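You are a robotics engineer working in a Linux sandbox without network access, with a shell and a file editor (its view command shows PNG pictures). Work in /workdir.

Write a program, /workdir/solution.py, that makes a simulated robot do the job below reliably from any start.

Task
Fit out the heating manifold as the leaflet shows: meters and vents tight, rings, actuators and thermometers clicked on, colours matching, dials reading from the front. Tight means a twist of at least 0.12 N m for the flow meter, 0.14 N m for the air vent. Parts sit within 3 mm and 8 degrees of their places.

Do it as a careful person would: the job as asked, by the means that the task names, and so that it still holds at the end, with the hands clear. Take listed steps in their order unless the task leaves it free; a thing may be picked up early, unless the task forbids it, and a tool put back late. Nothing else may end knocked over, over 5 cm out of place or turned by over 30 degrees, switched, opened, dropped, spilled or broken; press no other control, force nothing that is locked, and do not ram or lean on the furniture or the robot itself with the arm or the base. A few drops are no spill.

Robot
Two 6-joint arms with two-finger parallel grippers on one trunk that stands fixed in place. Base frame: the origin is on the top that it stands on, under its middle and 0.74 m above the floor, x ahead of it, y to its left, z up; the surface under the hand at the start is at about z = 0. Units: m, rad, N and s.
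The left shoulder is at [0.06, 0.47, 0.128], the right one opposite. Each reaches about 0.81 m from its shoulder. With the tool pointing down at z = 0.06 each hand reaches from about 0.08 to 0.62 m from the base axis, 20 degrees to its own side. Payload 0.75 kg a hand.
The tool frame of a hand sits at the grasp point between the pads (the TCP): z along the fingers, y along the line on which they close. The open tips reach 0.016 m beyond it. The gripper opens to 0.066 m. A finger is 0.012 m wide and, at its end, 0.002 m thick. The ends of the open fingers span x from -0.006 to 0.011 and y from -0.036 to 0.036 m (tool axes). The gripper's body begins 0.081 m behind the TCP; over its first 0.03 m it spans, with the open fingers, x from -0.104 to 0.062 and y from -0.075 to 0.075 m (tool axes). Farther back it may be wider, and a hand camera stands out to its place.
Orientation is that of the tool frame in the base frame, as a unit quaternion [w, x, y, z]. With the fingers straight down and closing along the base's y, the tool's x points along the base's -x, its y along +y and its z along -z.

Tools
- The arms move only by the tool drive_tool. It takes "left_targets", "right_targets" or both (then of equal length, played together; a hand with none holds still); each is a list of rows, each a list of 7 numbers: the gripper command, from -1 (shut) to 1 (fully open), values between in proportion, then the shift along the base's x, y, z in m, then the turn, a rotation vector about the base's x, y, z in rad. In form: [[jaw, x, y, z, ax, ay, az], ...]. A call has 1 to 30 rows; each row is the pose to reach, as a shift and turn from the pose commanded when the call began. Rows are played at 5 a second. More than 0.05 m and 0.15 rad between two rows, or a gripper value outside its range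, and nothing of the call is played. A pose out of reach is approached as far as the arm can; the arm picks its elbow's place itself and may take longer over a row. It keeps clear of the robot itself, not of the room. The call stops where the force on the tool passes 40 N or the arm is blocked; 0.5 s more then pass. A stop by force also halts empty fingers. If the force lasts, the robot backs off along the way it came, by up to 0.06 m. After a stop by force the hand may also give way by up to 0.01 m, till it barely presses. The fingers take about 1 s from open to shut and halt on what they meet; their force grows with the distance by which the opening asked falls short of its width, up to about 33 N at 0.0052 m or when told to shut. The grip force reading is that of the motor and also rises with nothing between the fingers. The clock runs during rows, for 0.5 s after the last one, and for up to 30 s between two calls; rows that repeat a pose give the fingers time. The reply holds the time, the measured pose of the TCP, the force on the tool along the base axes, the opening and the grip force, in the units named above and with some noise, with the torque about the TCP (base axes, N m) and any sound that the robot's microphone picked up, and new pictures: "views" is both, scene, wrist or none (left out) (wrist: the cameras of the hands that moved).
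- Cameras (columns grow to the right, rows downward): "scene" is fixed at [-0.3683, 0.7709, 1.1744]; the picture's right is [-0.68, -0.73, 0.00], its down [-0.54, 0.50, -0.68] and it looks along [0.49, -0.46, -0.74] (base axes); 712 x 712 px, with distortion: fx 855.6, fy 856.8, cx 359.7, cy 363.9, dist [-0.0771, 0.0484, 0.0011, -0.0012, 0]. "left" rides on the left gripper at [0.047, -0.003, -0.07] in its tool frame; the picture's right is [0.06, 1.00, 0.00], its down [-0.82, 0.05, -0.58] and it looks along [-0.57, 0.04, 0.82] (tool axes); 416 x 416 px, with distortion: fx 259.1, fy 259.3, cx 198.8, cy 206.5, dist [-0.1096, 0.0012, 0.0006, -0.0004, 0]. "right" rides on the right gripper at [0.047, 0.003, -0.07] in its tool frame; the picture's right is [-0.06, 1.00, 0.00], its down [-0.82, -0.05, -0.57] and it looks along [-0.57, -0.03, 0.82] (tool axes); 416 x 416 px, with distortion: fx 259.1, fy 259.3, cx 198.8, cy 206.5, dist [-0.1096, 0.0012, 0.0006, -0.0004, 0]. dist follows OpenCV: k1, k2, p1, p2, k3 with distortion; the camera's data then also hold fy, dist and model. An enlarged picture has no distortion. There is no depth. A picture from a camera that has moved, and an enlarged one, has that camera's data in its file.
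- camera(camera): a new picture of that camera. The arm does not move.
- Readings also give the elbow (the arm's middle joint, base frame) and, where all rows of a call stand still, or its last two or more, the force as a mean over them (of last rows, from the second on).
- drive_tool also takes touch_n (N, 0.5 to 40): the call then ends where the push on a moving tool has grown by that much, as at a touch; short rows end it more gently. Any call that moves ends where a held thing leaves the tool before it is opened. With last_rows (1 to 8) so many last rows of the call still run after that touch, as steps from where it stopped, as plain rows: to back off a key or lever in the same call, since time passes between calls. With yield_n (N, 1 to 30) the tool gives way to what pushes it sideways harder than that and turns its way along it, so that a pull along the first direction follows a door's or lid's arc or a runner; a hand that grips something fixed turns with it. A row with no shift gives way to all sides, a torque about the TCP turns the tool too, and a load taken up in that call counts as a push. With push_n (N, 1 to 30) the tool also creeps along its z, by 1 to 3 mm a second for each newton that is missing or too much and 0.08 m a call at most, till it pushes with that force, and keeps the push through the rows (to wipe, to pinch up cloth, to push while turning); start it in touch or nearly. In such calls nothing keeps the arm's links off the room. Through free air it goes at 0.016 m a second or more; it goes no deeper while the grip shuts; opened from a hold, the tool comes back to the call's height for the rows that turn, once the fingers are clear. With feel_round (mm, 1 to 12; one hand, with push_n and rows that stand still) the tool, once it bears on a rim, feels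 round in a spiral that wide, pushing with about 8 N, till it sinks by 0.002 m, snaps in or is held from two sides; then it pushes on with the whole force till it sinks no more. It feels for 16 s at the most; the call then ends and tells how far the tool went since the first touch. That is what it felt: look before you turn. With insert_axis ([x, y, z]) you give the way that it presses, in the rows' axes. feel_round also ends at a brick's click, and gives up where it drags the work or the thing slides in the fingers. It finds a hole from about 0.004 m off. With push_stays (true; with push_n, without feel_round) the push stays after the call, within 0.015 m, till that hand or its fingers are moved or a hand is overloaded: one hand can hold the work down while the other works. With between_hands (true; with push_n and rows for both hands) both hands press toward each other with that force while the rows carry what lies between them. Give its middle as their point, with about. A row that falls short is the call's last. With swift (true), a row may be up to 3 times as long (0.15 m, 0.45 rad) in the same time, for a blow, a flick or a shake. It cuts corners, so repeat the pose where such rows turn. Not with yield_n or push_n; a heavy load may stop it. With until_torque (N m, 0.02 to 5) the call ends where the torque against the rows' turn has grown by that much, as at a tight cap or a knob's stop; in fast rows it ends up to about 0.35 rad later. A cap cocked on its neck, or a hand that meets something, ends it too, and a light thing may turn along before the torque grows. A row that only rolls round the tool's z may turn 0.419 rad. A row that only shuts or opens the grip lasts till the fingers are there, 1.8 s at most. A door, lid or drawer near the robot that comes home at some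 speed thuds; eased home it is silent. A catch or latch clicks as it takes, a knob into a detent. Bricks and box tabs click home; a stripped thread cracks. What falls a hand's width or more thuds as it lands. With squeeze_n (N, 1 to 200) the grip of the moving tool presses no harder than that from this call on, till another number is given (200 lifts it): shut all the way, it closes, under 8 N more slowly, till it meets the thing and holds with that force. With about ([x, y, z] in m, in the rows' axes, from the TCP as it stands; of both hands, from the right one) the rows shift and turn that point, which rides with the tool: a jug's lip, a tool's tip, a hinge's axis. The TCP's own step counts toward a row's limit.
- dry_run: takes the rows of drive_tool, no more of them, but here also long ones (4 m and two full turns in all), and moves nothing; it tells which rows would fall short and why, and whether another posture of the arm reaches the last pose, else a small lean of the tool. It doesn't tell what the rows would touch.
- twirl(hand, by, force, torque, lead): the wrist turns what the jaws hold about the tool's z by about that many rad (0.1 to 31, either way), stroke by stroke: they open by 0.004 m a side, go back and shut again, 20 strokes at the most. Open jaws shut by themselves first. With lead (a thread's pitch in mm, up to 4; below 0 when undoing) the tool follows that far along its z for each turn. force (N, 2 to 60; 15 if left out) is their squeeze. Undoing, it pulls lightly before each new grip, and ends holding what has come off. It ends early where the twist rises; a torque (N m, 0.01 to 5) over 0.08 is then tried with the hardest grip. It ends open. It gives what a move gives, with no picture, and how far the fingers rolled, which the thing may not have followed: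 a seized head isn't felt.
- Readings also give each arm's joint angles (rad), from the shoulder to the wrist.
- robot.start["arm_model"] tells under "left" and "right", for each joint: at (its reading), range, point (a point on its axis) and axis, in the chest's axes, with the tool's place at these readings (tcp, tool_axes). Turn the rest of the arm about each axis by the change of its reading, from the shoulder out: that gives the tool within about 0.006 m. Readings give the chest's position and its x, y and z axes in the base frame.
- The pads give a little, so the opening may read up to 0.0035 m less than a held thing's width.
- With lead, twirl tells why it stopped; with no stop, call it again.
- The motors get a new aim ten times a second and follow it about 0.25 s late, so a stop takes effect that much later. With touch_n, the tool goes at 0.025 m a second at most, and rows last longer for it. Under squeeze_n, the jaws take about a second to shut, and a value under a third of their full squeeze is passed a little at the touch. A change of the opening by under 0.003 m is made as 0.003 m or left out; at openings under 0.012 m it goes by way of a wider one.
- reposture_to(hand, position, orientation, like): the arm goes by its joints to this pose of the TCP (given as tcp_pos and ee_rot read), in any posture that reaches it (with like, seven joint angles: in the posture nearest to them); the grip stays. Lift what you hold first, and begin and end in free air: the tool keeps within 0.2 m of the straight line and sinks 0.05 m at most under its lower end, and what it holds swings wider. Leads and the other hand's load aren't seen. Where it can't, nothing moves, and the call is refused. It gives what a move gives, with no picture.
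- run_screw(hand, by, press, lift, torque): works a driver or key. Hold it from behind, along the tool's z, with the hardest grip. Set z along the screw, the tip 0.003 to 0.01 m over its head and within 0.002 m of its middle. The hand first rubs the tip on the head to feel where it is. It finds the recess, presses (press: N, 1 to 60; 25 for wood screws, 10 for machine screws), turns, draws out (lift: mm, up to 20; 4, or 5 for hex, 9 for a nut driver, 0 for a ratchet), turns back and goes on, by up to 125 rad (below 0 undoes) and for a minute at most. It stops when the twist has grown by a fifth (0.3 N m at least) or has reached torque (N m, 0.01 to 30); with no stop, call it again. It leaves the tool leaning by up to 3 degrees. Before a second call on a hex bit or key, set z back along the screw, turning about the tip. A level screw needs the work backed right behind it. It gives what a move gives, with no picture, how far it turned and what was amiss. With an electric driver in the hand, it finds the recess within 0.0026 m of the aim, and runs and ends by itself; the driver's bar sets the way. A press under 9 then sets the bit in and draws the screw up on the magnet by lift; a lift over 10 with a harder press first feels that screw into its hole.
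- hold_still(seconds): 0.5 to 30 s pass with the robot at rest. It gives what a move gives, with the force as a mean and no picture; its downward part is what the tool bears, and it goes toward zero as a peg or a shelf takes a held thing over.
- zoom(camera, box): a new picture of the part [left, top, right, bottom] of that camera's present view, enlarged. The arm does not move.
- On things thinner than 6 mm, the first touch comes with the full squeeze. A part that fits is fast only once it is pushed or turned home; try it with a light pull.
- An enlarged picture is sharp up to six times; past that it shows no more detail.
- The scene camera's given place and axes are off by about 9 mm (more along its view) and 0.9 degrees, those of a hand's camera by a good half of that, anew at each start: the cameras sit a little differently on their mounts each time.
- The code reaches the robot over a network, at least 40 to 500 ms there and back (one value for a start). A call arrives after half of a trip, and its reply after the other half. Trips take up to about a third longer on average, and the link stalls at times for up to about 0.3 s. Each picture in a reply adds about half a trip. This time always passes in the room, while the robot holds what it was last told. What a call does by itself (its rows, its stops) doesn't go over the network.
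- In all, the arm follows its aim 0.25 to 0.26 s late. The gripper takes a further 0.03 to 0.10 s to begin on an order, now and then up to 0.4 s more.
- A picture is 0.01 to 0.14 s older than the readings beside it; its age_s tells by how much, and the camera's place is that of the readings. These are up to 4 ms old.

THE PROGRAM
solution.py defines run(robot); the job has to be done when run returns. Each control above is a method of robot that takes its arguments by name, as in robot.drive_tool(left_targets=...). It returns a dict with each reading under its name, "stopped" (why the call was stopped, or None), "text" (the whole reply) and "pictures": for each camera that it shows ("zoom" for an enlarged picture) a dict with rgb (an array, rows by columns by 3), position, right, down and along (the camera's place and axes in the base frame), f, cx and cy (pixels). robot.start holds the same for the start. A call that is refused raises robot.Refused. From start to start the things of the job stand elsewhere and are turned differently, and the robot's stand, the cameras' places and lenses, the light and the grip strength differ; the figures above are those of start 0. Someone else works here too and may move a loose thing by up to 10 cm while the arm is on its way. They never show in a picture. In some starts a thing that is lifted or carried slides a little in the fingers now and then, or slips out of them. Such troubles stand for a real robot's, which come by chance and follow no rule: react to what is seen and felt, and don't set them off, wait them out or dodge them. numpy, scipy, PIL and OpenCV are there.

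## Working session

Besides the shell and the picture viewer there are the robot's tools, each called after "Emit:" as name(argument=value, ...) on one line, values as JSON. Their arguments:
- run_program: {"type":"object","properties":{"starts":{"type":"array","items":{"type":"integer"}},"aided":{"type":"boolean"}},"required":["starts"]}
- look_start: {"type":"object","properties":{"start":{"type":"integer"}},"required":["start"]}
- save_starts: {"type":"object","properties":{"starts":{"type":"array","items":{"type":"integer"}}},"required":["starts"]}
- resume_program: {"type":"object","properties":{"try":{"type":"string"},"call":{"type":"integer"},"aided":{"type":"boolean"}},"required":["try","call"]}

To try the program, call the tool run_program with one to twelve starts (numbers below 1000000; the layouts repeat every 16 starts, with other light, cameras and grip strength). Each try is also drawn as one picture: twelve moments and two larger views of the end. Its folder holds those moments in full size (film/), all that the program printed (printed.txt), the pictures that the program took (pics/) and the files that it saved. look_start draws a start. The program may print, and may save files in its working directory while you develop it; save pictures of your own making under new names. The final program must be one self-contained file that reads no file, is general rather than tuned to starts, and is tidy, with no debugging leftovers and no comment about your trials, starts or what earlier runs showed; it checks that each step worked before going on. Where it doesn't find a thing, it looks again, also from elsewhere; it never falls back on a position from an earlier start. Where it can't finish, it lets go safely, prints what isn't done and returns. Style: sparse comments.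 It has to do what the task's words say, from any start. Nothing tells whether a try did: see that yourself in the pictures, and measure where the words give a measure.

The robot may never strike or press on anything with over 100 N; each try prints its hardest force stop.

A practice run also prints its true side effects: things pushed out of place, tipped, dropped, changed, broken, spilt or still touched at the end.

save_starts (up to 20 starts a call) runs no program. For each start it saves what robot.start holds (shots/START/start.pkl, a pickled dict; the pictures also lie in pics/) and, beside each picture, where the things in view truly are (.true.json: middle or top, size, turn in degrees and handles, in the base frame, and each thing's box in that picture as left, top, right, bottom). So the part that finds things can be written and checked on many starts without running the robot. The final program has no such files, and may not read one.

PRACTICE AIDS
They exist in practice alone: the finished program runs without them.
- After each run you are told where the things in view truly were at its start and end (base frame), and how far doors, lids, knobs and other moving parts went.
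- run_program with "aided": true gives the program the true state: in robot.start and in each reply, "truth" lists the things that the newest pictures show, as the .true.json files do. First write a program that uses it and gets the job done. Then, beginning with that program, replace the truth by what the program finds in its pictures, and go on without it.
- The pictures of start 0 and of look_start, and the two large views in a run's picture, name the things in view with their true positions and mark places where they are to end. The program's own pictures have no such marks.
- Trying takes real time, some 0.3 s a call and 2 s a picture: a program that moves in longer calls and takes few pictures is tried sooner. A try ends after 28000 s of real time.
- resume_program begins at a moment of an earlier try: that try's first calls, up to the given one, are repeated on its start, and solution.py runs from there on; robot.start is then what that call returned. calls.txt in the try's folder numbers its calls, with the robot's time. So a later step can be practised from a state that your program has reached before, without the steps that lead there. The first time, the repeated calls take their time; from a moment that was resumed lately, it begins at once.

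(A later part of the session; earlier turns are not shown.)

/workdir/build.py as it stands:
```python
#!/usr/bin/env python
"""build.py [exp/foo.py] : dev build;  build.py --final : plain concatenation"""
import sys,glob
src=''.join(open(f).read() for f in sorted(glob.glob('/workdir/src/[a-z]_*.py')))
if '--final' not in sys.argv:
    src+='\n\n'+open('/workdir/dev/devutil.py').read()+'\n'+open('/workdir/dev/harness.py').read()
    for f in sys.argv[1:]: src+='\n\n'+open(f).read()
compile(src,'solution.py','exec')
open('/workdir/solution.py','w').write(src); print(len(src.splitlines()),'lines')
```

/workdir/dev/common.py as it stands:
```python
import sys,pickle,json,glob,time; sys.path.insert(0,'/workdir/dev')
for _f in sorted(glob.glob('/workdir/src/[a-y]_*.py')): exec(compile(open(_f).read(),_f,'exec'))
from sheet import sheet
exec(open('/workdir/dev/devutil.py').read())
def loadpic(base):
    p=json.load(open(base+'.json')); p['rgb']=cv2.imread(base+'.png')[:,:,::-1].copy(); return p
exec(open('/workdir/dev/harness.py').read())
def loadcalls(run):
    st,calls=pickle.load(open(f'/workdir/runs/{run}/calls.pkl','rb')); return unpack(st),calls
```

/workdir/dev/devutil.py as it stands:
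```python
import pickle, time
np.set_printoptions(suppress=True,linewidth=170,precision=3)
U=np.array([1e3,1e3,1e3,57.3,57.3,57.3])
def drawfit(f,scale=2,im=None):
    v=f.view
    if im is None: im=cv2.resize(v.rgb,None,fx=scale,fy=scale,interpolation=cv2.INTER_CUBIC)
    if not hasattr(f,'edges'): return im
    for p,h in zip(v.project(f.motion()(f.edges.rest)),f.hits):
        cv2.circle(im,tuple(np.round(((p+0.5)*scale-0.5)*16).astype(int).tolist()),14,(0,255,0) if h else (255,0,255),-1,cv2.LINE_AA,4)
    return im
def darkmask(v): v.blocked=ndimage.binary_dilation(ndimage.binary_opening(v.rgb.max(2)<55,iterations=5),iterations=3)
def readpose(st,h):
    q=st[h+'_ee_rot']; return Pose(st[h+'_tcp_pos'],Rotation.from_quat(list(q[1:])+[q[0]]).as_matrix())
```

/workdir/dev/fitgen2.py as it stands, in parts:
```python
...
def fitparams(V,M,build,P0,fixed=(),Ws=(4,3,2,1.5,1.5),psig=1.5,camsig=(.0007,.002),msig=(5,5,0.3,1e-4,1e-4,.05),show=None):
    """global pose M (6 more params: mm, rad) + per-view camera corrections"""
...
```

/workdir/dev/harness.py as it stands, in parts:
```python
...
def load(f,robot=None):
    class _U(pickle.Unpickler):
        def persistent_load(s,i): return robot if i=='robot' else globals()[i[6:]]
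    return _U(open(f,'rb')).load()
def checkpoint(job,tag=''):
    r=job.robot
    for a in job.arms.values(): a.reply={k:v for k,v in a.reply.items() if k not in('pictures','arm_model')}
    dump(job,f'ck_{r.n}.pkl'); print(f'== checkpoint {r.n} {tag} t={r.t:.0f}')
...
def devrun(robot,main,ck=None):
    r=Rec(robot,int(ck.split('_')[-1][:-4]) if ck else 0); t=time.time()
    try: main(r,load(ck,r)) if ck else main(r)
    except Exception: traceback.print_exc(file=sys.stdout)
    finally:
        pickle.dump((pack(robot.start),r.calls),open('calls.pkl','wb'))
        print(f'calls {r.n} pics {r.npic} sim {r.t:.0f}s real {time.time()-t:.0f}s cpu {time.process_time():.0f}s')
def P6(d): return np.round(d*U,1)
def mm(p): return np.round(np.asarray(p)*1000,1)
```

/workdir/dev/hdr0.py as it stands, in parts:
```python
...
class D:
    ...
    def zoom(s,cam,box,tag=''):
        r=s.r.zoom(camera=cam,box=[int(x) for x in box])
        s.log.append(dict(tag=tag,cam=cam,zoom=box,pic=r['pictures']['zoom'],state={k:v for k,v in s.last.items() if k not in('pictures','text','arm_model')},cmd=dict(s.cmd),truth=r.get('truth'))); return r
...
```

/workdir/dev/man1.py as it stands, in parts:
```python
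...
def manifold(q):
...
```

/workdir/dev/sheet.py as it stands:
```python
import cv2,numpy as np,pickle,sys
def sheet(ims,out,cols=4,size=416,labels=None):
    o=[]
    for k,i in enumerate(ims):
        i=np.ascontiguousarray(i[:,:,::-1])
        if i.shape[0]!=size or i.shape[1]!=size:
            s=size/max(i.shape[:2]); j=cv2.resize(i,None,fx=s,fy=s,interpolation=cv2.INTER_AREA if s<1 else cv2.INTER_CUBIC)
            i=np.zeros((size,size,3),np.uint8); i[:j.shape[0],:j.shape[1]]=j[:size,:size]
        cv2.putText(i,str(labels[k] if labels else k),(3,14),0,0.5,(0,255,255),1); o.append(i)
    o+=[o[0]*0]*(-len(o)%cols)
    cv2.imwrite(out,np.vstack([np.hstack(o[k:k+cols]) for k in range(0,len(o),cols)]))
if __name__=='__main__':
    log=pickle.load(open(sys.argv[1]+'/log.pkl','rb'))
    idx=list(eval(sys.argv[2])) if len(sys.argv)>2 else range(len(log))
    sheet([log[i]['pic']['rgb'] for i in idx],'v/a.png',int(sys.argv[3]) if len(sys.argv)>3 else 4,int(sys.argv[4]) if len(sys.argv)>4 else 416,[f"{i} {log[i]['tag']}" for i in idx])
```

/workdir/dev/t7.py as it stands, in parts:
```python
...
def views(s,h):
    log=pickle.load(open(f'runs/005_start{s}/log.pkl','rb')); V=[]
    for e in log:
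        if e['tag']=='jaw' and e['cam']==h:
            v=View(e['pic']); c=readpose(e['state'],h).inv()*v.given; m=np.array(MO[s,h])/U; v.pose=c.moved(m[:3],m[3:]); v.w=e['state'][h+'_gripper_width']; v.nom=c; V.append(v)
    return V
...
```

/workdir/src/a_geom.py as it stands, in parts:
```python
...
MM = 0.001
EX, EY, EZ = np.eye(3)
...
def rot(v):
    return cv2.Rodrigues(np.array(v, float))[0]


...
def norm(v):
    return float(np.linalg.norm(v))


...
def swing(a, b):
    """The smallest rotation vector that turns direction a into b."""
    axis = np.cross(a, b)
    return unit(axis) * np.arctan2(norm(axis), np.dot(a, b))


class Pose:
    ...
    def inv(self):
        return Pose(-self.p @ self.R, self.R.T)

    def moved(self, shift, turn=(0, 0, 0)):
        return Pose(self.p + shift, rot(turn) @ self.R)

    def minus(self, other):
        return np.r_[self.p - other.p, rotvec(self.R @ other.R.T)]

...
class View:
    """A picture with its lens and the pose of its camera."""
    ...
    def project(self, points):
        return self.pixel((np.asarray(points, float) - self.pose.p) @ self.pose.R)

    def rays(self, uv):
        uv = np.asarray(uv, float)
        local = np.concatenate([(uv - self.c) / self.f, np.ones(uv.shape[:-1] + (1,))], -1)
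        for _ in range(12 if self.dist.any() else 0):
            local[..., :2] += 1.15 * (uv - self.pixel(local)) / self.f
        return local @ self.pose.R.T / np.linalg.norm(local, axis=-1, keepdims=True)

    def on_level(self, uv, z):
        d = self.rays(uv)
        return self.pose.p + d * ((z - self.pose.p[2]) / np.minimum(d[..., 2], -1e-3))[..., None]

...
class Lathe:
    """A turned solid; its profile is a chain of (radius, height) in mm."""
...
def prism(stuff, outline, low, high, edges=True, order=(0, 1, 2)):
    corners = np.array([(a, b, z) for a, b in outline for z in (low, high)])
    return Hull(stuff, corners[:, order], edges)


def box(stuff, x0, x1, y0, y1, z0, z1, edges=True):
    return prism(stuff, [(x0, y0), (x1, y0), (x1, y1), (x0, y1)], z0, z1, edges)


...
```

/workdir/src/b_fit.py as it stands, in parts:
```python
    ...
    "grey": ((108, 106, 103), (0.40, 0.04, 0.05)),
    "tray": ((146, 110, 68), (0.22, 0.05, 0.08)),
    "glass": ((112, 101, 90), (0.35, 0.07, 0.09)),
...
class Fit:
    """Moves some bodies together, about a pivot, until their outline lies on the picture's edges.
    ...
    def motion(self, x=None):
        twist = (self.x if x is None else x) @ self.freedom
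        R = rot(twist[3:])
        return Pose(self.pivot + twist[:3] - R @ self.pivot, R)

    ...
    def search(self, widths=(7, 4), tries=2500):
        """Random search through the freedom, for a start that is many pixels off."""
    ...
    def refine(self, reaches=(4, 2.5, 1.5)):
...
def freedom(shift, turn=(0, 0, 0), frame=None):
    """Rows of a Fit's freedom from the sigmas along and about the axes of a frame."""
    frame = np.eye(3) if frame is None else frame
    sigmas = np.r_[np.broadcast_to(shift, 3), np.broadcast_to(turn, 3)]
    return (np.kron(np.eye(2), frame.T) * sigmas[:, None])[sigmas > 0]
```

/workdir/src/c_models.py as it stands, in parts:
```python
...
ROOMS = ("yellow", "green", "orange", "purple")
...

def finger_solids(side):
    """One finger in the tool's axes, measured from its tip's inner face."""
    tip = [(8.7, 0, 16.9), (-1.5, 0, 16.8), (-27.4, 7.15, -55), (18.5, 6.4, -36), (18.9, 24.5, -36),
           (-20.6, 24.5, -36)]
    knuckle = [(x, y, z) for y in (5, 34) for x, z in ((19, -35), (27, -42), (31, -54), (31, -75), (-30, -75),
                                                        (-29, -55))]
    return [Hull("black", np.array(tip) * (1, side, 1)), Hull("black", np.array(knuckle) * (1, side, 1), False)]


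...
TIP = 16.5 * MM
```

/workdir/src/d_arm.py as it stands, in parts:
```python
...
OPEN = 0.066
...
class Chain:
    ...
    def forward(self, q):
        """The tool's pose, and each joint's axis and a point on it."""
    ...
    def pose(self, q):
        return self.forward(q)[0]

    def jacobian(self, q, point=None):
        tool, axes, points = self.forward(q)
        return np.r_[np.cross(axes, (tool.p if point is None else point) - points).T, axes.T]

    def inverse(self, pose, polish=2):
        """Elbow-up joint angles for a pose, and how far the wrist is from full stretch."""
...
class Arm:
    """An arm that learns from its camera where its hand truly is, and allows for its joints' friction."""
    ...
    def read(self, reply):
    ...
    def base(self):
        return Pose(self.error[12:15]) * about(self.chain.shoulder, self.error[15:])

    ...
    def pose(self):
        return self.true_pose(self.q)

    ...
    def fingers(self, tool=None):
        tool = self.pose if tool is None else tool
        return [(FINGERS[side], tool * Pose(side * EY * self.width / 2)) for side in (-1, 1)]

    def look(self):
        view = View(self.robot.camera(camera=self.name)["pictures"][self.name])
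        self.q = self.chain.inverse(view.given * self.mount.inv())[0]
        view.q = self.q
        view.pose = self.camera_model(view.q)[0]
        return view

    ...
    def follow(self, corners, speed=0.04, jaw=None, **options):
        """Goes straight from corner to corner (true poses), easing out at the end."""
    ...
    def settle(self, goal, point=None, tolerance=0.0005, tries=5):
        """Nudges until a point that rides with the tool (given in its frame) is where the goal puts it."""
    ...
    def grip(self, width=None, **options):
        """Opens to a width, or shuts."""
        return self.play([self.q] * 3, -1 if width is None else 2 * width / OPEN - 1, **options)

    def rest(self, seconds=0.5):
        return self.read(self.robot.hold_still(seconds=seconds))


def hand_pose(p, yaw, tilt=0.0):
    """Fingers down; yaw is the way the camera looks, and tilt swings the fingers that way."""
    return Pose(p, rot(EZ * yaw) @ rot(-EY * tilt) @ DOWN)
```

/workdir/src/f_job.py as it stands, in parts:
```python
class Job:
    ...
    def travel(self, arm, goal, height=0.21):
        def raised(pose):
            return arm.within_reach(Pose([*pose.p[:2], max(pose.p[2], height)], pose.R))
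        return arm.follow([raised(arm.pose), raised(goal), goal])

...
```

View /workdir/v/a.png

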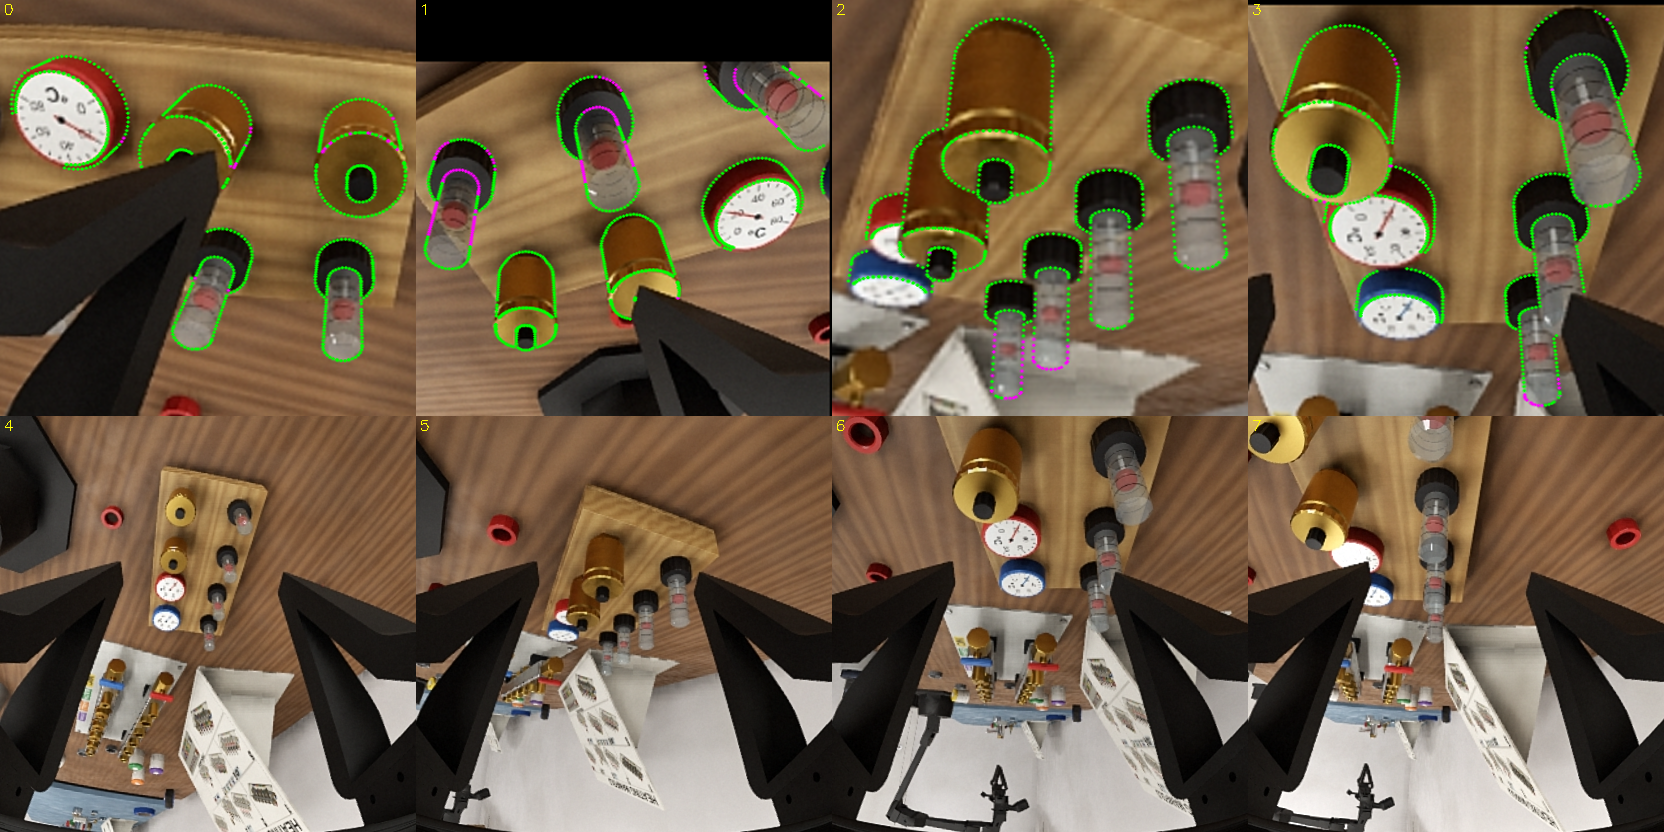

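```bash
cd /workdir && sed -i 's/"tray": ((146, 110, 68), (0.22, 0.05, 0.08))/"tray": ((150, 113, 63), (0.22, 0.05, 0.08))/' src/b_fit.py && cat > dev/t15.py <<'EOF'
exec(open('/workdir/dev/common.py').read())
V=load('runs/008_start0/views.pkl'); job=load('runs/006_start0/ck_141.pkl'); Mi=job.manifold.inv()
for k,uv in((3,(193,251)),(3,(293,257)),(3,(179,338)),(8,(174,233)),(8,(262,244)),(16,(196,210)),(16,(300,212))): print(k,uv,mm(Mi(V[k].on_level(uv,0.002))))
def tri(obs):
    A=np.zeros((3,3));b=np.zeros(3)
    for v,uv in obs: d=v.rays(uv); P=np.eye(3)-np.outer(d,d); A+=P; b+=P@v.pose.p
    return np.linalg.solve(A,b)
s=View(loadpic('shots/0/pics/000_scene')); darkmask(s)
f=Fit(s,[(job.solids,job.manifold)],[0],job.manifold.p,freedom(0.01,[0.015,0.015,0.03])).search((4,),400).refine(); s.pose=f.motion().inv()*s.pose
print('top-left',mm(Mi(tri([(V[8],(247,393)),(V[16],(312,414))]))))
for z in (.2,.22,.24,.26): print(z,mm(Mi(s.on_level((322,150),z))),mm(Mi(V[8].on_level((247,393),z)) if 0 else 0))
print(mm(Mi(s.on_level((388,262),0))),mm(Mi(s.on_level((178,378),0))))
sheet([loadpic(f'shots/{k}/pics/000_scene')['rgb'][60:560,60:560] for k in (0,3,6,9,11,14)],'v/a.png',3,500)
EOF
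python dev/t15.py
```

```text
3 (193, 251) [ 89.1 208.2   2. ]
3 (293, 257) [275.3 266.4   2. ]
3 (179, 338) [ 207.6 -190.8    2. ]
8 (174, 233) [ 97.1 218.1   2. ]
8 (262, 244) [263.6 275.    2. ]
16 (196, 210) [ 97.8 210.9   2. ]
16 (300, 212) [243.6 252.6   2. ]
top-left [226.9 258.9 255. ]
0.2 [ 426.6 -217.1  200. ] 0
0.22 [ 403.7 -198.5  220. ] 0
0.24 [ 380.8 -179.8  240. ] 0
0.26 [ 357.9 -161.1  260. ] 0
[ 256. -242.    0.] [285.  260.3   0. ]
```

View /workdir/v/a.png

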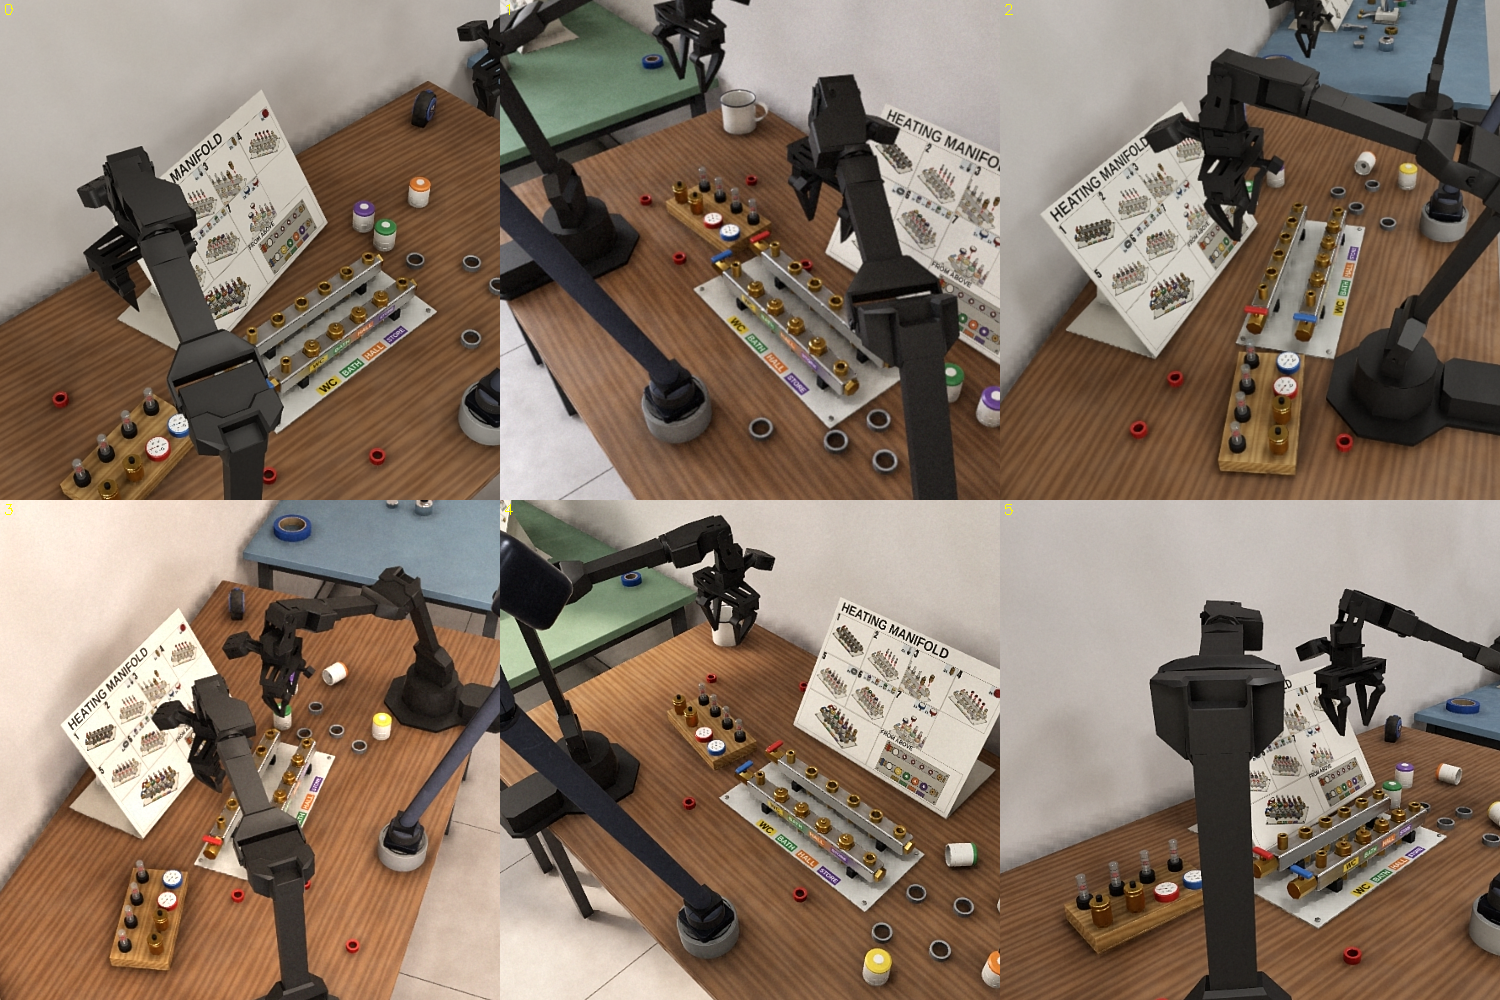

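```bash
cd /workdir && cat > dev/t16.py <<'EOF'
exec(open('/workdir/dev/common.py').read()); exec(open('dev/fitgen2.py').read())
V=load('runs/008_start0/views.pkl'); job=load('runs/006_start0/ck_141.pkl'); M0=job.manifold
for v in V: v.image=v.rgb.astype(np.float32)
class Q(dict): __getattr__=dict.__getitem__
def easel(q):
    q=Q(q); return [prism('plate',[(0,2),(3,1),(q.tx+3,q.tz),(q.tx,q.tz+1)],-q.w,q.w,order=(0,2,1)),box('plate',0,q.d,-q.w,q.w,0,2)]
s=View(loadpic('shots/0/pics/000_scene')); darkmask(s)
f=Fit(s,[(job.solids,job.manifold)],[0],job.manifold.p,freedom(0.01,[0.015,0.015,0.03])).search((4,),400).refine(); s.pose=f.motion().inv()*s.pose; s.fingers=[]
a,b=M0([.093,.212,0]),M0([.24,-.225,0]); d=a-b; print(norm(d))
M=Pose((a+b)/2,rot(EZ*(np.arctan2(d[1],d[0])-np.pi/2)))
vs=[V[k] for k in (1,3,4,8,9,12,16,21,26)]+[s]
for v in vs: v.fingers=v.fingers+[(job.solids,M0)]
q,M,ims=fitparams(vs,M,easel,dict(tx=138,tz=255,w=norm(d)*500,d=190),[],Ws=(10,8,6,4,3,2),psig=8,msig=(10,10,.3,1e-4,1e-4,.1))
sheet([ims[k] for k in (1,3,6,-1)],'v/a.png',4,380)
EOF
python dev/t16.py | head -14
```

```text
0.4610618179810599
884 med 0.148 M [482.3  53.7   0.2] [-0.   0.  14.5] cam rms [0.1 0.1 0.1 0.  0.  0. ]
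tx=135.3?, tz=241.6?, w=211.1?, d=192.0?
```

View /workdir/v/a.png

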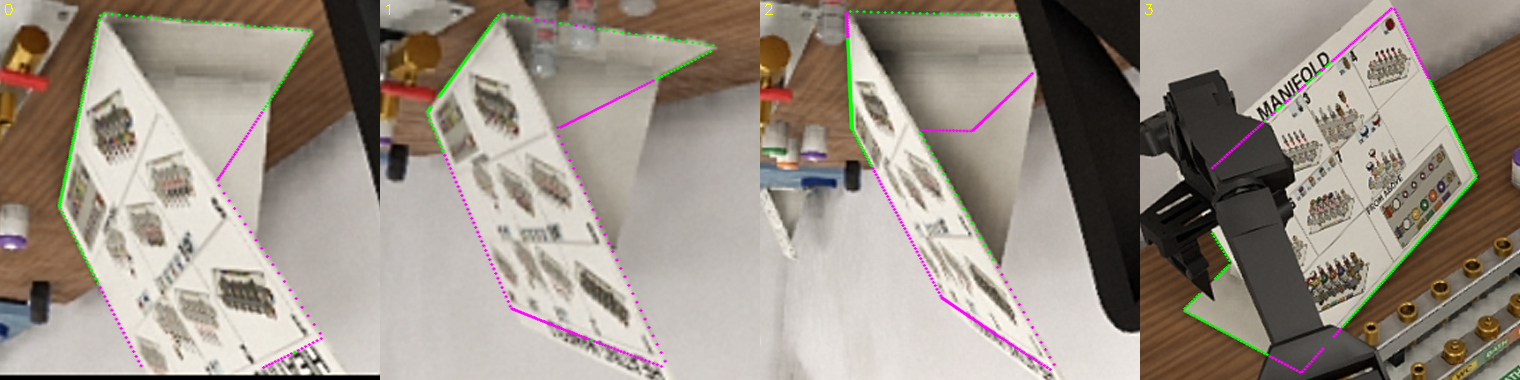

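```bash
cd /workdir && cat > dev/t17.py <<'EOF'
exec(open('/workdir/dev/common.py').read())
st,calls=loadcalls('006_start0'); calls=calls+loadcalls('007_start0')[1]
class R: start=st
for h in ('left','right'):
    a=Arm(R,h); cmd=a.reading; E=[];T=[];L=[];D=[]; q0=a.q
    for n,name,kw,r in calls:
        if h+'_targets' in kw:
            row=np.array(kw[h+'_targets'][-1]); cmd=cmd.moved(row[1:4],row[4:])
            a.read(r); qc=a.chain.inverse(cmd)[0]; J=a.chain.jacobian(a.q)
            E.append(qc-a.q); T.append(J.T@np.r_[a.force,r[h+'_ft_torque']]); _,ax,pt=a.chain.forward(a.q); L.append(np.cross(ax,pt[5]-pt)[:,2]); D.append(a.q-q0); q0=a.q
    E,T,L,D=map(np.array,(E,T,L,D))
    for j in range(6):
        A=np.c_[T[:,j],L[:,j],np.ones(len(T))]; c=np.linalg.lstsq(A,E[:,j],rcond=None)[0]
        big=np.abs(D[:,j])>0.006
        print(h,j,'k',round(-1/c[0],1),'sag',c[1].round(3),'c',(c[2]*1000).round(1),'sd e',(E[:,j].std()*1000).round(1),'res',((E[:,j]-A@c).std()*1000).round(1),'tau+',np.percentile(T[big&(D[:,j]>0),j],[20,50,80]).round(2),'tau-',np.percentile(T[big&(D[:,j]<0),j],[20,50,80]).round(2))
EOF
python dev/t17.py
```

```text
left 0 k 89.7 sag 0.0 c 3.3 sd e 6.2 res 4.9 tau+ [-0.15  0.06  0.1 ] tau- [0.08 0.24 0.41]
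left 1 k 213.9 sag -0.007 c 2.3 sd e 7.8 res 6.9 tau+ [-1.11  0.66  0.85] tau- [-1.29 -0.76 -0.26]
left 2 k 340.0 sag -0.026 c -21.5 sd e 9.5 res 7.9 tau+ [-1.89 -1.24 -0.64] tau- [-1.21  2.49  2.75]
left 3 k 115.8 sag 0.63 c -4.9 sd e 8.2 res 6.1 tau+ [-0.08 -0.02  0.1 ] tau- [-0.11  0.05  0.17]
left 4 k -21987.6 sag -0.037 c 3.4 sd e 6.8 res 6.8 tau+ [-0.18  1.04  1.58] tau- [-0.87 -0.1   1.22]
left 5 k 20.3 sag 0.0 c 4.0 sd e 6.8 res 5.6 tau+ [-0.1  -0.09 -0.08] tau- [0.05 0.08 0.11]
right 0 k 138.8 sag 0.0 c 2.4 sd e 4.2 res 3.5 tau+ [-0.63 -0.28 -0.1 ] tau- [0.1  0.31 0.66]
right 1 k 1498.4 sag 0.017 c 3.8 sd e 7.7 res 7.6 tau+ [-1.13 -0.27  1.04] tau- [-0.84 -0.47  0.04]
right 2 k 1051.0 sag 0.653 c 180.5 sd e 7.9 res 6.8 tau+ [-2.74 -1.88 -0.05] tau- [-1.25  2.12  3.07]
right 3 k -132.9 sag 0.612 c -0.8 sd e 4.8 res 4.1 tau+ [0.01 0.1  0.14] tau- [-0.19 -0.03  0.11]
right 4 k 583.0 sag -0.05 c 8.3 sd e 6.5 res 6.0 tau+ [0.   1.68 2.41] tau- [-1.89 -1.4  -0.34]
right 5 k 51.5 sag 0.0 c 0.8 sd e 2.7 res 2.5 tau+ [-0.1  -0.07 -0.06] tau- [0.05 0.08 0.1 ]
```

```bash
cd /workdir && python - <<'EOF'
s=open('src/c_models.py').read()
s=s.replace('''def finger_solids(side):''','''TRAY = [box("tray", -55, 55, -105, 105, 0, 28)]
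EASEL = [prism("plate", [(0, 2), (3, 1), (151, 257), (148, 258)], -210, 210, order=(0, 2, 1)),
         box("plate", 0, 192, -210, 210, 0, 2)]


class Kind:
    """A sort of part, upright on its origin. The fingertips take it at a height where it has some width."""

    def __init__(self, name, solids, radius, height, grip, width):
        self.name, self.family, self.solids = name, name.split()[-1], solids
        self.radius, self.height, self.grip, self.width = np.array([radius, height, grip, width]) * MM


METER = Kind("flow meter", [Lathe("bronze", [(0, 0), (7.5, 0), (7.5, 10)]),
                            Lathe("black", [(7.5, 10), (12.3, 10), (12.3, 23.8), (6.8, 23.8)]),
                            Lathe("glass", [(6.8, 23.8), (6.8, 62), (4.8, 64), (0, 64)])], 12.5, 64, 14, 25)
VENT = Kind("air vent", [Lathe("bronze", [(0, 0), (7, 0), (7, 10), (11.3, 10), (11.3, 14.7), (13.6, 15.2), (13.6, 48.5)]),
                         Lathe("brass", [(13.6, 48.5), (13.4, 50.5), (4.2, 50.5)]),
                         Lathe("black", [(4.2, 50.5), (4.2, 58), (0, 58)])], 14, 58, 32, 27)
COLLAR = Kind("lock collar", [Lathe("red", [(7.5, 0), (12.2, 0), (12.2, 11.4), (11.6, 12), (7.5, 12)]),
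                              Lathe("wine", [(7.5, 12), (7.5, 0)])], 12.5, 12, 3, 25)
RING = Kind("adapter ring", [Lathe("grey", [(13.4, 0), (17.5, 0), (17.5, 10.7), (16.7, 11.5), (13.4, 11.5)]),
                             Lathe("black", [(13.4, 11.5), (13.4, 0)])], 17.5, 12, 3, 35)
ACTUATORS = {colour: Kind(colour + " actuator", [
    Lathe("white", [(18.5, 0), (21, 0), (21, 42)]), Lathe("black", [(18.5, 0), (18.5, 8), (0, 8)]),
    Lathe(colour, [(21, 42), (21, 46.6), (17.5, 50), (8, 50)]), Lathe("white", [(8, 50), (8, 51.6), (0, 51.6)])],
    21, 52, 30, 42) for colour in ROOMS}
THERMOMETERS = {colour: Kind(colour + " thermometer", [
    Lathe("steel", [(0, 0), (3, 0), (3, 21)]), Lathe("dial", [(17.3, 33.8), (0, 33.8)]),
    Lathe(colour, [(3, 21), (19.4, 21), (19.4, 32.8), (18.4, 33.8), (17.3, 33.8)])], 19.5, 34, 24, 39)
    for colour in ("red", "blue")}


def finger_solids(side):''')
open('src/c_models.py','w').write(s)
EOF
cat > exp/lib1.py <<'EOF'
class Thing:
    def __init__(s,kind,pose): s.kind,s.pose=kind,pose
OV=[]
def ov(f,tag):
    im=drawfit(f,1.5); cv2.putText(im,f'{getattr(f.view,"call",0)} {tag} {f.count} {f.share:.2f}',(3,40),0,0.7,(255,255,0),2); OV.append(im)
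def saveov(): 
    if OV: sheet(OV,'ov.png',4,416)
def bodies(job,a,skip=None):
    return [(job.solids,job.manifold),(TRAY,job.tray)]+[(t.kind.solids,t.pose) for t in job.things if t is not skip]+a.fingers()
def refit(job,a,t,shift,turn=0,search=False,v=None,tag=''):
    v=v or a.look()
    f=Fit(v,[(t.kind.solids,t.pose)]+bodies(job,a,t),[0],t.pose([0,0,t.kind.grip]),freedom(shift,[turn,turn,0]),2.5)
    if search: f.search((8,4),800)
    f.refine((4,2.5,1.5,1.5)); t.pose=f.motion()*t.pose; ov(f,tag); print('   refit',tag,f.count,round(f.share,2),P6(f.x@f.freedom)); return v
def st(a,tag=''):
    print(f'[{a.robot.n}] {tag} p',mm(a.pose.p),'tilt',(swing(-EZ,a.pose.axis)*57.3).round(1)[:2],'q5',a.q[5].round(2),'w',mm(a.width),'grip',a.reply[a.name+'_finger_force'],'F',a.force,'T',a.reply[a.name+'_ft_torque'])
def szoom(job,p,r=45,tag=''):
    uv=job.scene.project(p); z=job.robot.zoom(camera='scene',box=[int(uv[0]-r),int(uv[1]-r),int(uv[0]+r),int(uv[1]+r)])['pictures']['zoom']['rgb'].copy()
    cv2.putText(z,f'{job.robot.n} {tag}',(3,60),0,1,(255,255,0),2); OV.append(z)
def setup0(job):
    L,R=job.arms['left'],job.arms['right']
    job.tray=Pose([.3474,.4602,0],rot(EZ*np.radians(12.2))); T=job.things=[]
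    for k in range(4): T.append(Thing(METER,job.tray*Pose([.03,.053*(k-1.5),.018])))
    for k,(kind,z) in enumerate([(THERMOMETERS['blue'],.007),(THERMOMETERS['red'],.007),(VENT,.018),(VENT,.018)]): T.append(Thing(kind,job.tray*Pose([-.03,.053*(k-1.5),z])))
    for p in([.21,.491],[.506,.5],[.073,.188],[.163,.338]): T.append(Thing(COLLAR,Pose(L.base()([*p,0])*(1,1,0))))
    for p in([.129,-.108],[.177,-.246],[.328,-.179],[.25,-.255]): T.append(Thing(RING,Pose(R.base()([*p,0])*(1,1,0))))
    for c,p in(('green',[.405,-.174]),('orange',[.446,-.318]),('purple',[.47,-.181])): T.append(Thing(ACTUATORS[c],Pose(R.base()([*p,0])*(1,1,0))))
    s=View(pickle.load(open('/workdir/shots/0/start.pkl','rb'))['pictures']['scene']); darkmask(s)
    f=Fit(s,[(job.solids,job.manifold)],[0],job.manifold.p,freedom(0.01,[0.015,0.015,0.03])).search((4,),400).refine(); s.pose=f.motion().inv()*s.pose; job.scene=s
def pick(job,a,t,yaw,squeeze=200,tilt=0):
    k=t.kind
    def at(z): 
        g=hand_pose(t.pose([0,0,z]),yaw,tilt); g.p-=g.axis*TIP; return g
    a.jaw=2*(k.width+0.016)/OPEN-1
    job.travel(a,at(k.height+0.025),0.15); a.rest(); refit(job,a,t,[.004,.004,.001],search=True,tag='hover')
    a.follow([at(k.grip+0.016)]); a.settle(at(k.grip+0.016),tolerance=.001); st(a,'pre'); a.rest(); refit(job,a,t,[.002,.002,.001],tag='pre')
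    a.follow([at(k.grip)],0.01); print('   miss',P6(a.pose.minus(at(k.grip)))); a.settle(at(k.grip),tolerance=.0007); print('   miss',P6(a.pose.minus(at(k.grip))))
    a.grip(squeeze_n=squeeze); st(a,'shut'); hold=a.pose.inv()*t.pose
    a.follow([a.pose.moved(EZ*0.035)],0.015); st(a,'lifted'); a.rest()
    t.pose=a.pose*hold; refit(job,a,t,.002,.05,tag='held'); t.hold=a.pose.inv()*t.pose
    print('   hold',mm(t.hold([0,0,k.grip])),(swing(-EZ,t.hold.axis)*57.3).round(1))
def tool_for(t,base,yaw,tilt=0):
    g=hand_pose([0,0,0],yaw,tilt); g=g.moved(0,swing((g*t.hold).axis,EZ)); g.p+=base-(g*t.hold).p; return g
def sight(job,a,t=None):
    a.rest(); v=a.look()
    if t: t.pose=a.pose*t.hold
    b=v.pose; d=a.sight(v,bodies(job,a),[0]); print('   sight',None if d is None else mm(d(a.pose.p)-a.pose.p))
    if t:
        t.pose=a.pose*t.hold; refit(job,a,t,.001,.03,v=v,tag='held'); t.hold=a.pose.inv()*t.pose; print('   hold',mm(t.hold([0,0,t.kind.grip])),(swing(-EZ,t.hold.axis)*57.3).round(1))
    return d or Pose()
def text(r): print('   |',' | '.join(l for l in r['text'].splitlines() if not l.startswith(('left_','right_','chest','t:'))))
EOF
cat > exp/e4.py <<'EOF'
def main(r,job):
    setup0(job); a=job.arms['left']; t=job.things[0]
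    try:
        pick(job,a,t,0.2); szoom(job,a.pose.p)
        site=job.manifold([.0425,.0825,.070]); yaw=-0.7
        job.travel(a,tool_for(t,site+EZ*.02,yaw),0.17); d=sight(job,a,t); site=d(site)
        g=tool_for(t,site+EZ*.004,yaw); a.follow([g],0.01); a.settle(g,t.hold.p,.0006); print('   base-site',mm((a.pose*t.hold).p-site)); szoom(job,site,tag='above')
        checkpoint(job,'above socket')
        a.follow([tool_for(t,site-EZ*.014,yaw)],0.004,touch_n=5); st(a,'down'); print('   base-site',mm((a.pose*t.hold).p-site)); text(a.reply); szoom(job,site,tag='down')
        checkpoint(job,'in socket')
        for k in range(3):
            a.read(r.twirl(hand='left',by=6.28,lead=1.5,torque=0.16)); st(a,'twirl'); text(a.reply); szoom(job,site,tag='twirl')
    finally: saveov()
def run(robot): devrun(robot,main,'/workdir/runs/006_start0/ck_141.pkl')
EOF
python build.py exp/lib1.py exp/e4.py
```

```text
986 lines
```

Emit:
resume_program(try="runs/006_start0", call=141)

```text
start 0: the program ran to its end; ended at 368 s after 29 calls; force stops 0; side effects: none; picture: runs/009_start0/film.png
truly, at the start (base frame, m): lock collar middle [0.21, 0.491, 0.006], turned 7.0 degrees; lock collar middle [0.506, 0.5, 0.006], turned 38.0 degrees; lock collar middle [0.073, 0.188, 0.006], turned 140.0 degrees; lock collar middle [0.163, 0.338, 0.006], turned -123.0 degrees; flow meter middle [0.337, 0.561, 0.05], turned -77.0 degrees; valve adapter ring middle [0.129, -0.108, 0.006], turned -89.0 degrees; yellow actuator middle [0.168, -0.322, 0.021], turned -29.0 degrees; flow meter middle [0.349, 0.509, 0.05], turned -77.0 degrees; valve adapter ring middle [0.177, -0.246, 0.006], turned -111.0 degrees; green actuator middle [0.405, -0.174, 0.026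], turned -85.0 degrees; flow meter middle [0.36, 0.457, 0.05], turned -77.0 degrees; valve adapter ring middle [0.328, -0.179, 0.006], turned -124.0 degrees; orange actuator middle [0.446, -0.318, 0.026], turned -118.0 degrees; flow meter middle [0.372, 0.406, 0.05], turned -77.0 degrees; valve adapter ring middle [0.25, -0.255, 0.006], turned -63.0 degrees; purple actuator middle [0.47, -0.181, 0.026], turned -75.0 degrees
truly, at the end (base frame, m): lock collar middle [0.21, 0.491, 0.006], turned 7.0 degrees; lock collar middle [0.506, 0.5, 0.006], turned 38.0 degrees; lock collar middle [0.073, 0.188, 0.006], turned 140.0 degrees; lock collar middle [0.163, 0.338, 0.006], turned -123.0 degrees; flow meter middle [0.337, 0.561, 0.05], turned -77.0 degrees; valve adapter ring middle [0.129, -0.108, 0.006], turned -89.0 degrees; yellow actuator middle [0.168, -0.322, 0.021], turned -29.0 degrees; flow meter middle [0.348, 0.509, 0.05], turned -77.0 degrees; valve adapter ring middle [0.177, -0.246, 0.006], turned -111.0 degrees; green actuator middle [0.405, -0.174, 0.026], turned -85.0 degrees; flow meter middle [0.36, 0.457, 0.05], turned -77.0 degrees; valve adapter ring middle [0.328, -0.179, 0.006], turned -124.0 degrees; orange actuator middle [0.446, -0.318, 0.026], turned -118.0 degrees; flow meter middle [0.355, 0.147, 0.098], turned 77.0 degrees; valve adapter ring middle [0.25, -0.255, 0.006], turned -63.0 degrees; purple actuator middle [0.47, -0.181, 0.026], turned -75.0 degrees
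   refit hover 127 1.0 [-0.  -0.2  0.1  0.   0.   0. ]
[145] pre p [392.6 388.8  65. ] tilt [-0.1 -0.3] q5 0.41 w 41.0 grip 0.2 F [ 1.2 -1.2  3.2] T [-0.06, 0.16, 0.03]
   refit pre 181 0.77 [ 0.3 -0.1 -0.   0.   0.   0. ]
   miss [ 1.  -0.1  0.7  0.1 -0.3 -0.2]
   miss [ 0.5  0.3 -0.3  0.1  0.1 -0.3]
[150] shut p [393.8 388.4  48. ] tilt [0.  0.1] q5 0.4 w 23.5 grip 33.3 F [ 1.  -2.3  4.6] T [0.1, 0.1, -0.03]
[151] lifted p [393.2 388.9  81.7] tilt [-0.   0.3] q5 0.4 w 23.5 grip 33.3 F [-0.6 -0.5 -4.8] T [-0.07, -0.09, 0.08]
   refit held 184 0.79 [-0.1  0.1  0.9  0.6 -0.5  0. ]
   hold [-0.3  0.2 15.3] [-0.4 -0.8  0. ]
   sight [ 0.2  0.2 -0.2]
   refit held 149 0.64 [-0.2  0.   0.7 -0.6 -0.5  0. ]
   hold [-0.1  0.1 14.6] [-0.3 -1.6  0. ]
   base-site [ 0.4 -0.4  3.9]
== checkpoint 162 above socket t=243
   [163] stopped: stopped in row 5 (left hand): the force on the tool changed by as much as was asked; the commanded pose now lies on the row's line, as far along as the tool got
[163] down p [374.3 130.9  98.9] tilt [1.1 1.6] q5 0.13 w 23.5 grip 32.5 F [-4.7  5.5 -1.6] T [-0.13, -0.03, 0.03]
   base-site [-0.6  1.4  0.5]
   | left joints allow a turn about the tool's z of: [3.142, -2.793] | stopped in row 5 (left hand): the force on the tool changed by as much as was asked; the commanded pose now lies on the row's line, as far along as the tool got
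== checkpoint 164 in socket t=246
   [165] stopped: the arm has no room for the strokes
[165] twirl p [373.8 131.4  99.6] tilt [2.  1.2] q5 -3.06 w 23.8 grip 12.8 F [1.8 0.  1.2] T [0.16, 0.05, 0.18]
   | fingers rolled: 2.845 | strokes: 5 | stopped: the arm has no room for the strokes
   [167] stopped: the arm has no room for the strokes
[167] twirl p [373.2 131.6  97.7] tilt [1.8 1.2] q5 -3.06 w 23.8 grip 16.3 F [ 3.6 -2.6  2.7] T [-0.03, 0.26, -0.02]
   | fingers rolled: 0.052 | strokes: 3 | stopped: the arm has no room for the strokes
[169] twirl p [374.2 130.1  87.6] tilt [2.2 0.7] q5 -2.54 w 66.0 grip 0.1 F [-0.4  0.8  1.8] T [-0.09, -0.01, 0.09]
   | fingers rolled: 0.035 | strokes: 2
Traceback (most recent call last):
  File "solution.py", line 911, in devrun
    try: main(r,load(ck,r)) if ck else main(r)
         ~~~~^^^^^^^^^^^^^^
  File "solution.py", line 985, in main
    finally: saveov()
             ~~~~~~^^
  File "solution.py", line 926, in saveov
    if OV: sheet(OV,'ov.png',4,416)
           ^^^^^
NameError: name 'sheet' is not defined
calls 170 pics 10 sim 368s real 120s cpu 1s
```

```bash
cd /workdir && python - <<'EOF'
s=open('build.py').read()
s=s.replace("src+='\\n\\n'+open('/workdir/dev/devutil.py').read()","src+='\\n\\n'+open('/workdir/dev/sheet.py').read().split(\"if __name__\")[0]+open('/workdir/dev/devutil.py').read()")
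open('build.py','w').write(s)
EOF
cat runs/009_start0/calls.txt | tail -9; ls runs/009_start0/pics | grep png | tr '\n' ' '
cat > dev/pics.py <<'EOF'
import sys,glob,cv2,os; sys.path.insert(0,'/workdir/dev')
from sheet import sheet
fs=sorted(glob.glob(f'/workdir/runs/{sys.argv[1]}*/pics/*.png')); fs=eval('fs'+sys.argv[2]) if len(sys.argv)>2 else fs
sheet([cv2.imread(f)[:,:,::-1] for f in fs],'/workdir/v/a.png',int(sys.argv[3]) if len(sys.argv)>3 else 4,int(sys.argv[4]) if len(sys.argv)>4 else 400,[os.path.basename(f)[:-4] for f in fs])
EOF
python dev/pics.py 009 "[-10:]" 5 380
```

```text
162 243.4 s zoom
163 245.5 s drive_tool
164 245.9 s zoom
165 281.0 s twirl
166 281.4 s zoom
167 308.0 s twirl
168 308.4 s zoom
169 367.6 s twirl
170 368.0 s zoom
175_left.png 178_left.png 185_left.png 186_zoom.png 190_left.png 195_zoom.png 197_zoom.png 200_zoom.png 203_zoom.png 206_zoom.png 
```

View /workdir/v/a.png

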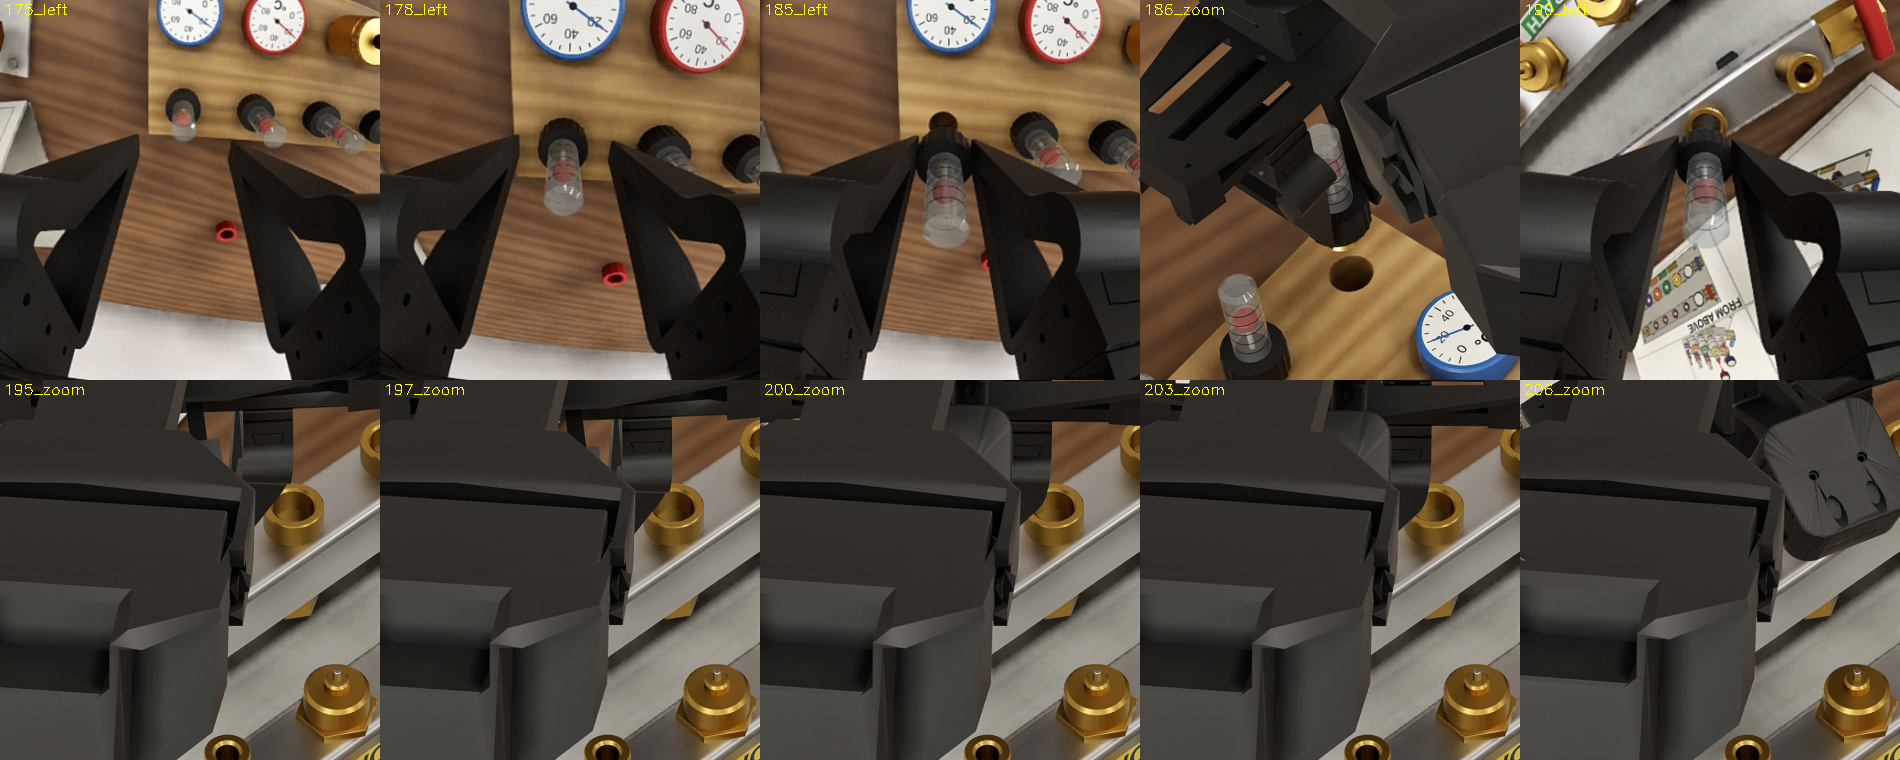

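```bash
cd /workdir && cat > exp/e5.py <<'EOF'
def main(r,job):
    a=job.arms['left']; t=job.things[0]; site=job.manifold([.0425,.0825,.070]); yaw=-0.7
    def rel(tag): st(a,tag); print('   base-site',mm((a.pose*t.hold).p-site),'t',r.t); text(a.reply)
    try:
        a.follow([tool_for(t,site+EZ*.001,yaw)],0.004); rel('near')
        a.read(r.drive_tool(left_targets=[[-1,0,0,0,0,0,0]]*5,push_n=6,feel_round=3)); rel('feel')
        a.rest(); rel('rest'); v=a.look(); OV.append(v.rgb)
        checkpoint(job,'in socket')
        for k in range(2):
            a.read(r.twirl(hand='left',by=6.28,lead=2,torque=0.16)); rel('twirl'); a.rest(); refit(job,a,t,.002,.03,tag='x') if 0 else OV.append(a.look().rgb)
    finally: saveov()
def run(robot): devrun(robot,main,'/workdir/runs/009_start0/ck_162.pkl')
EOF
python build.py exp/lib1.py exp/e5.py
```

```text
995 lines
```

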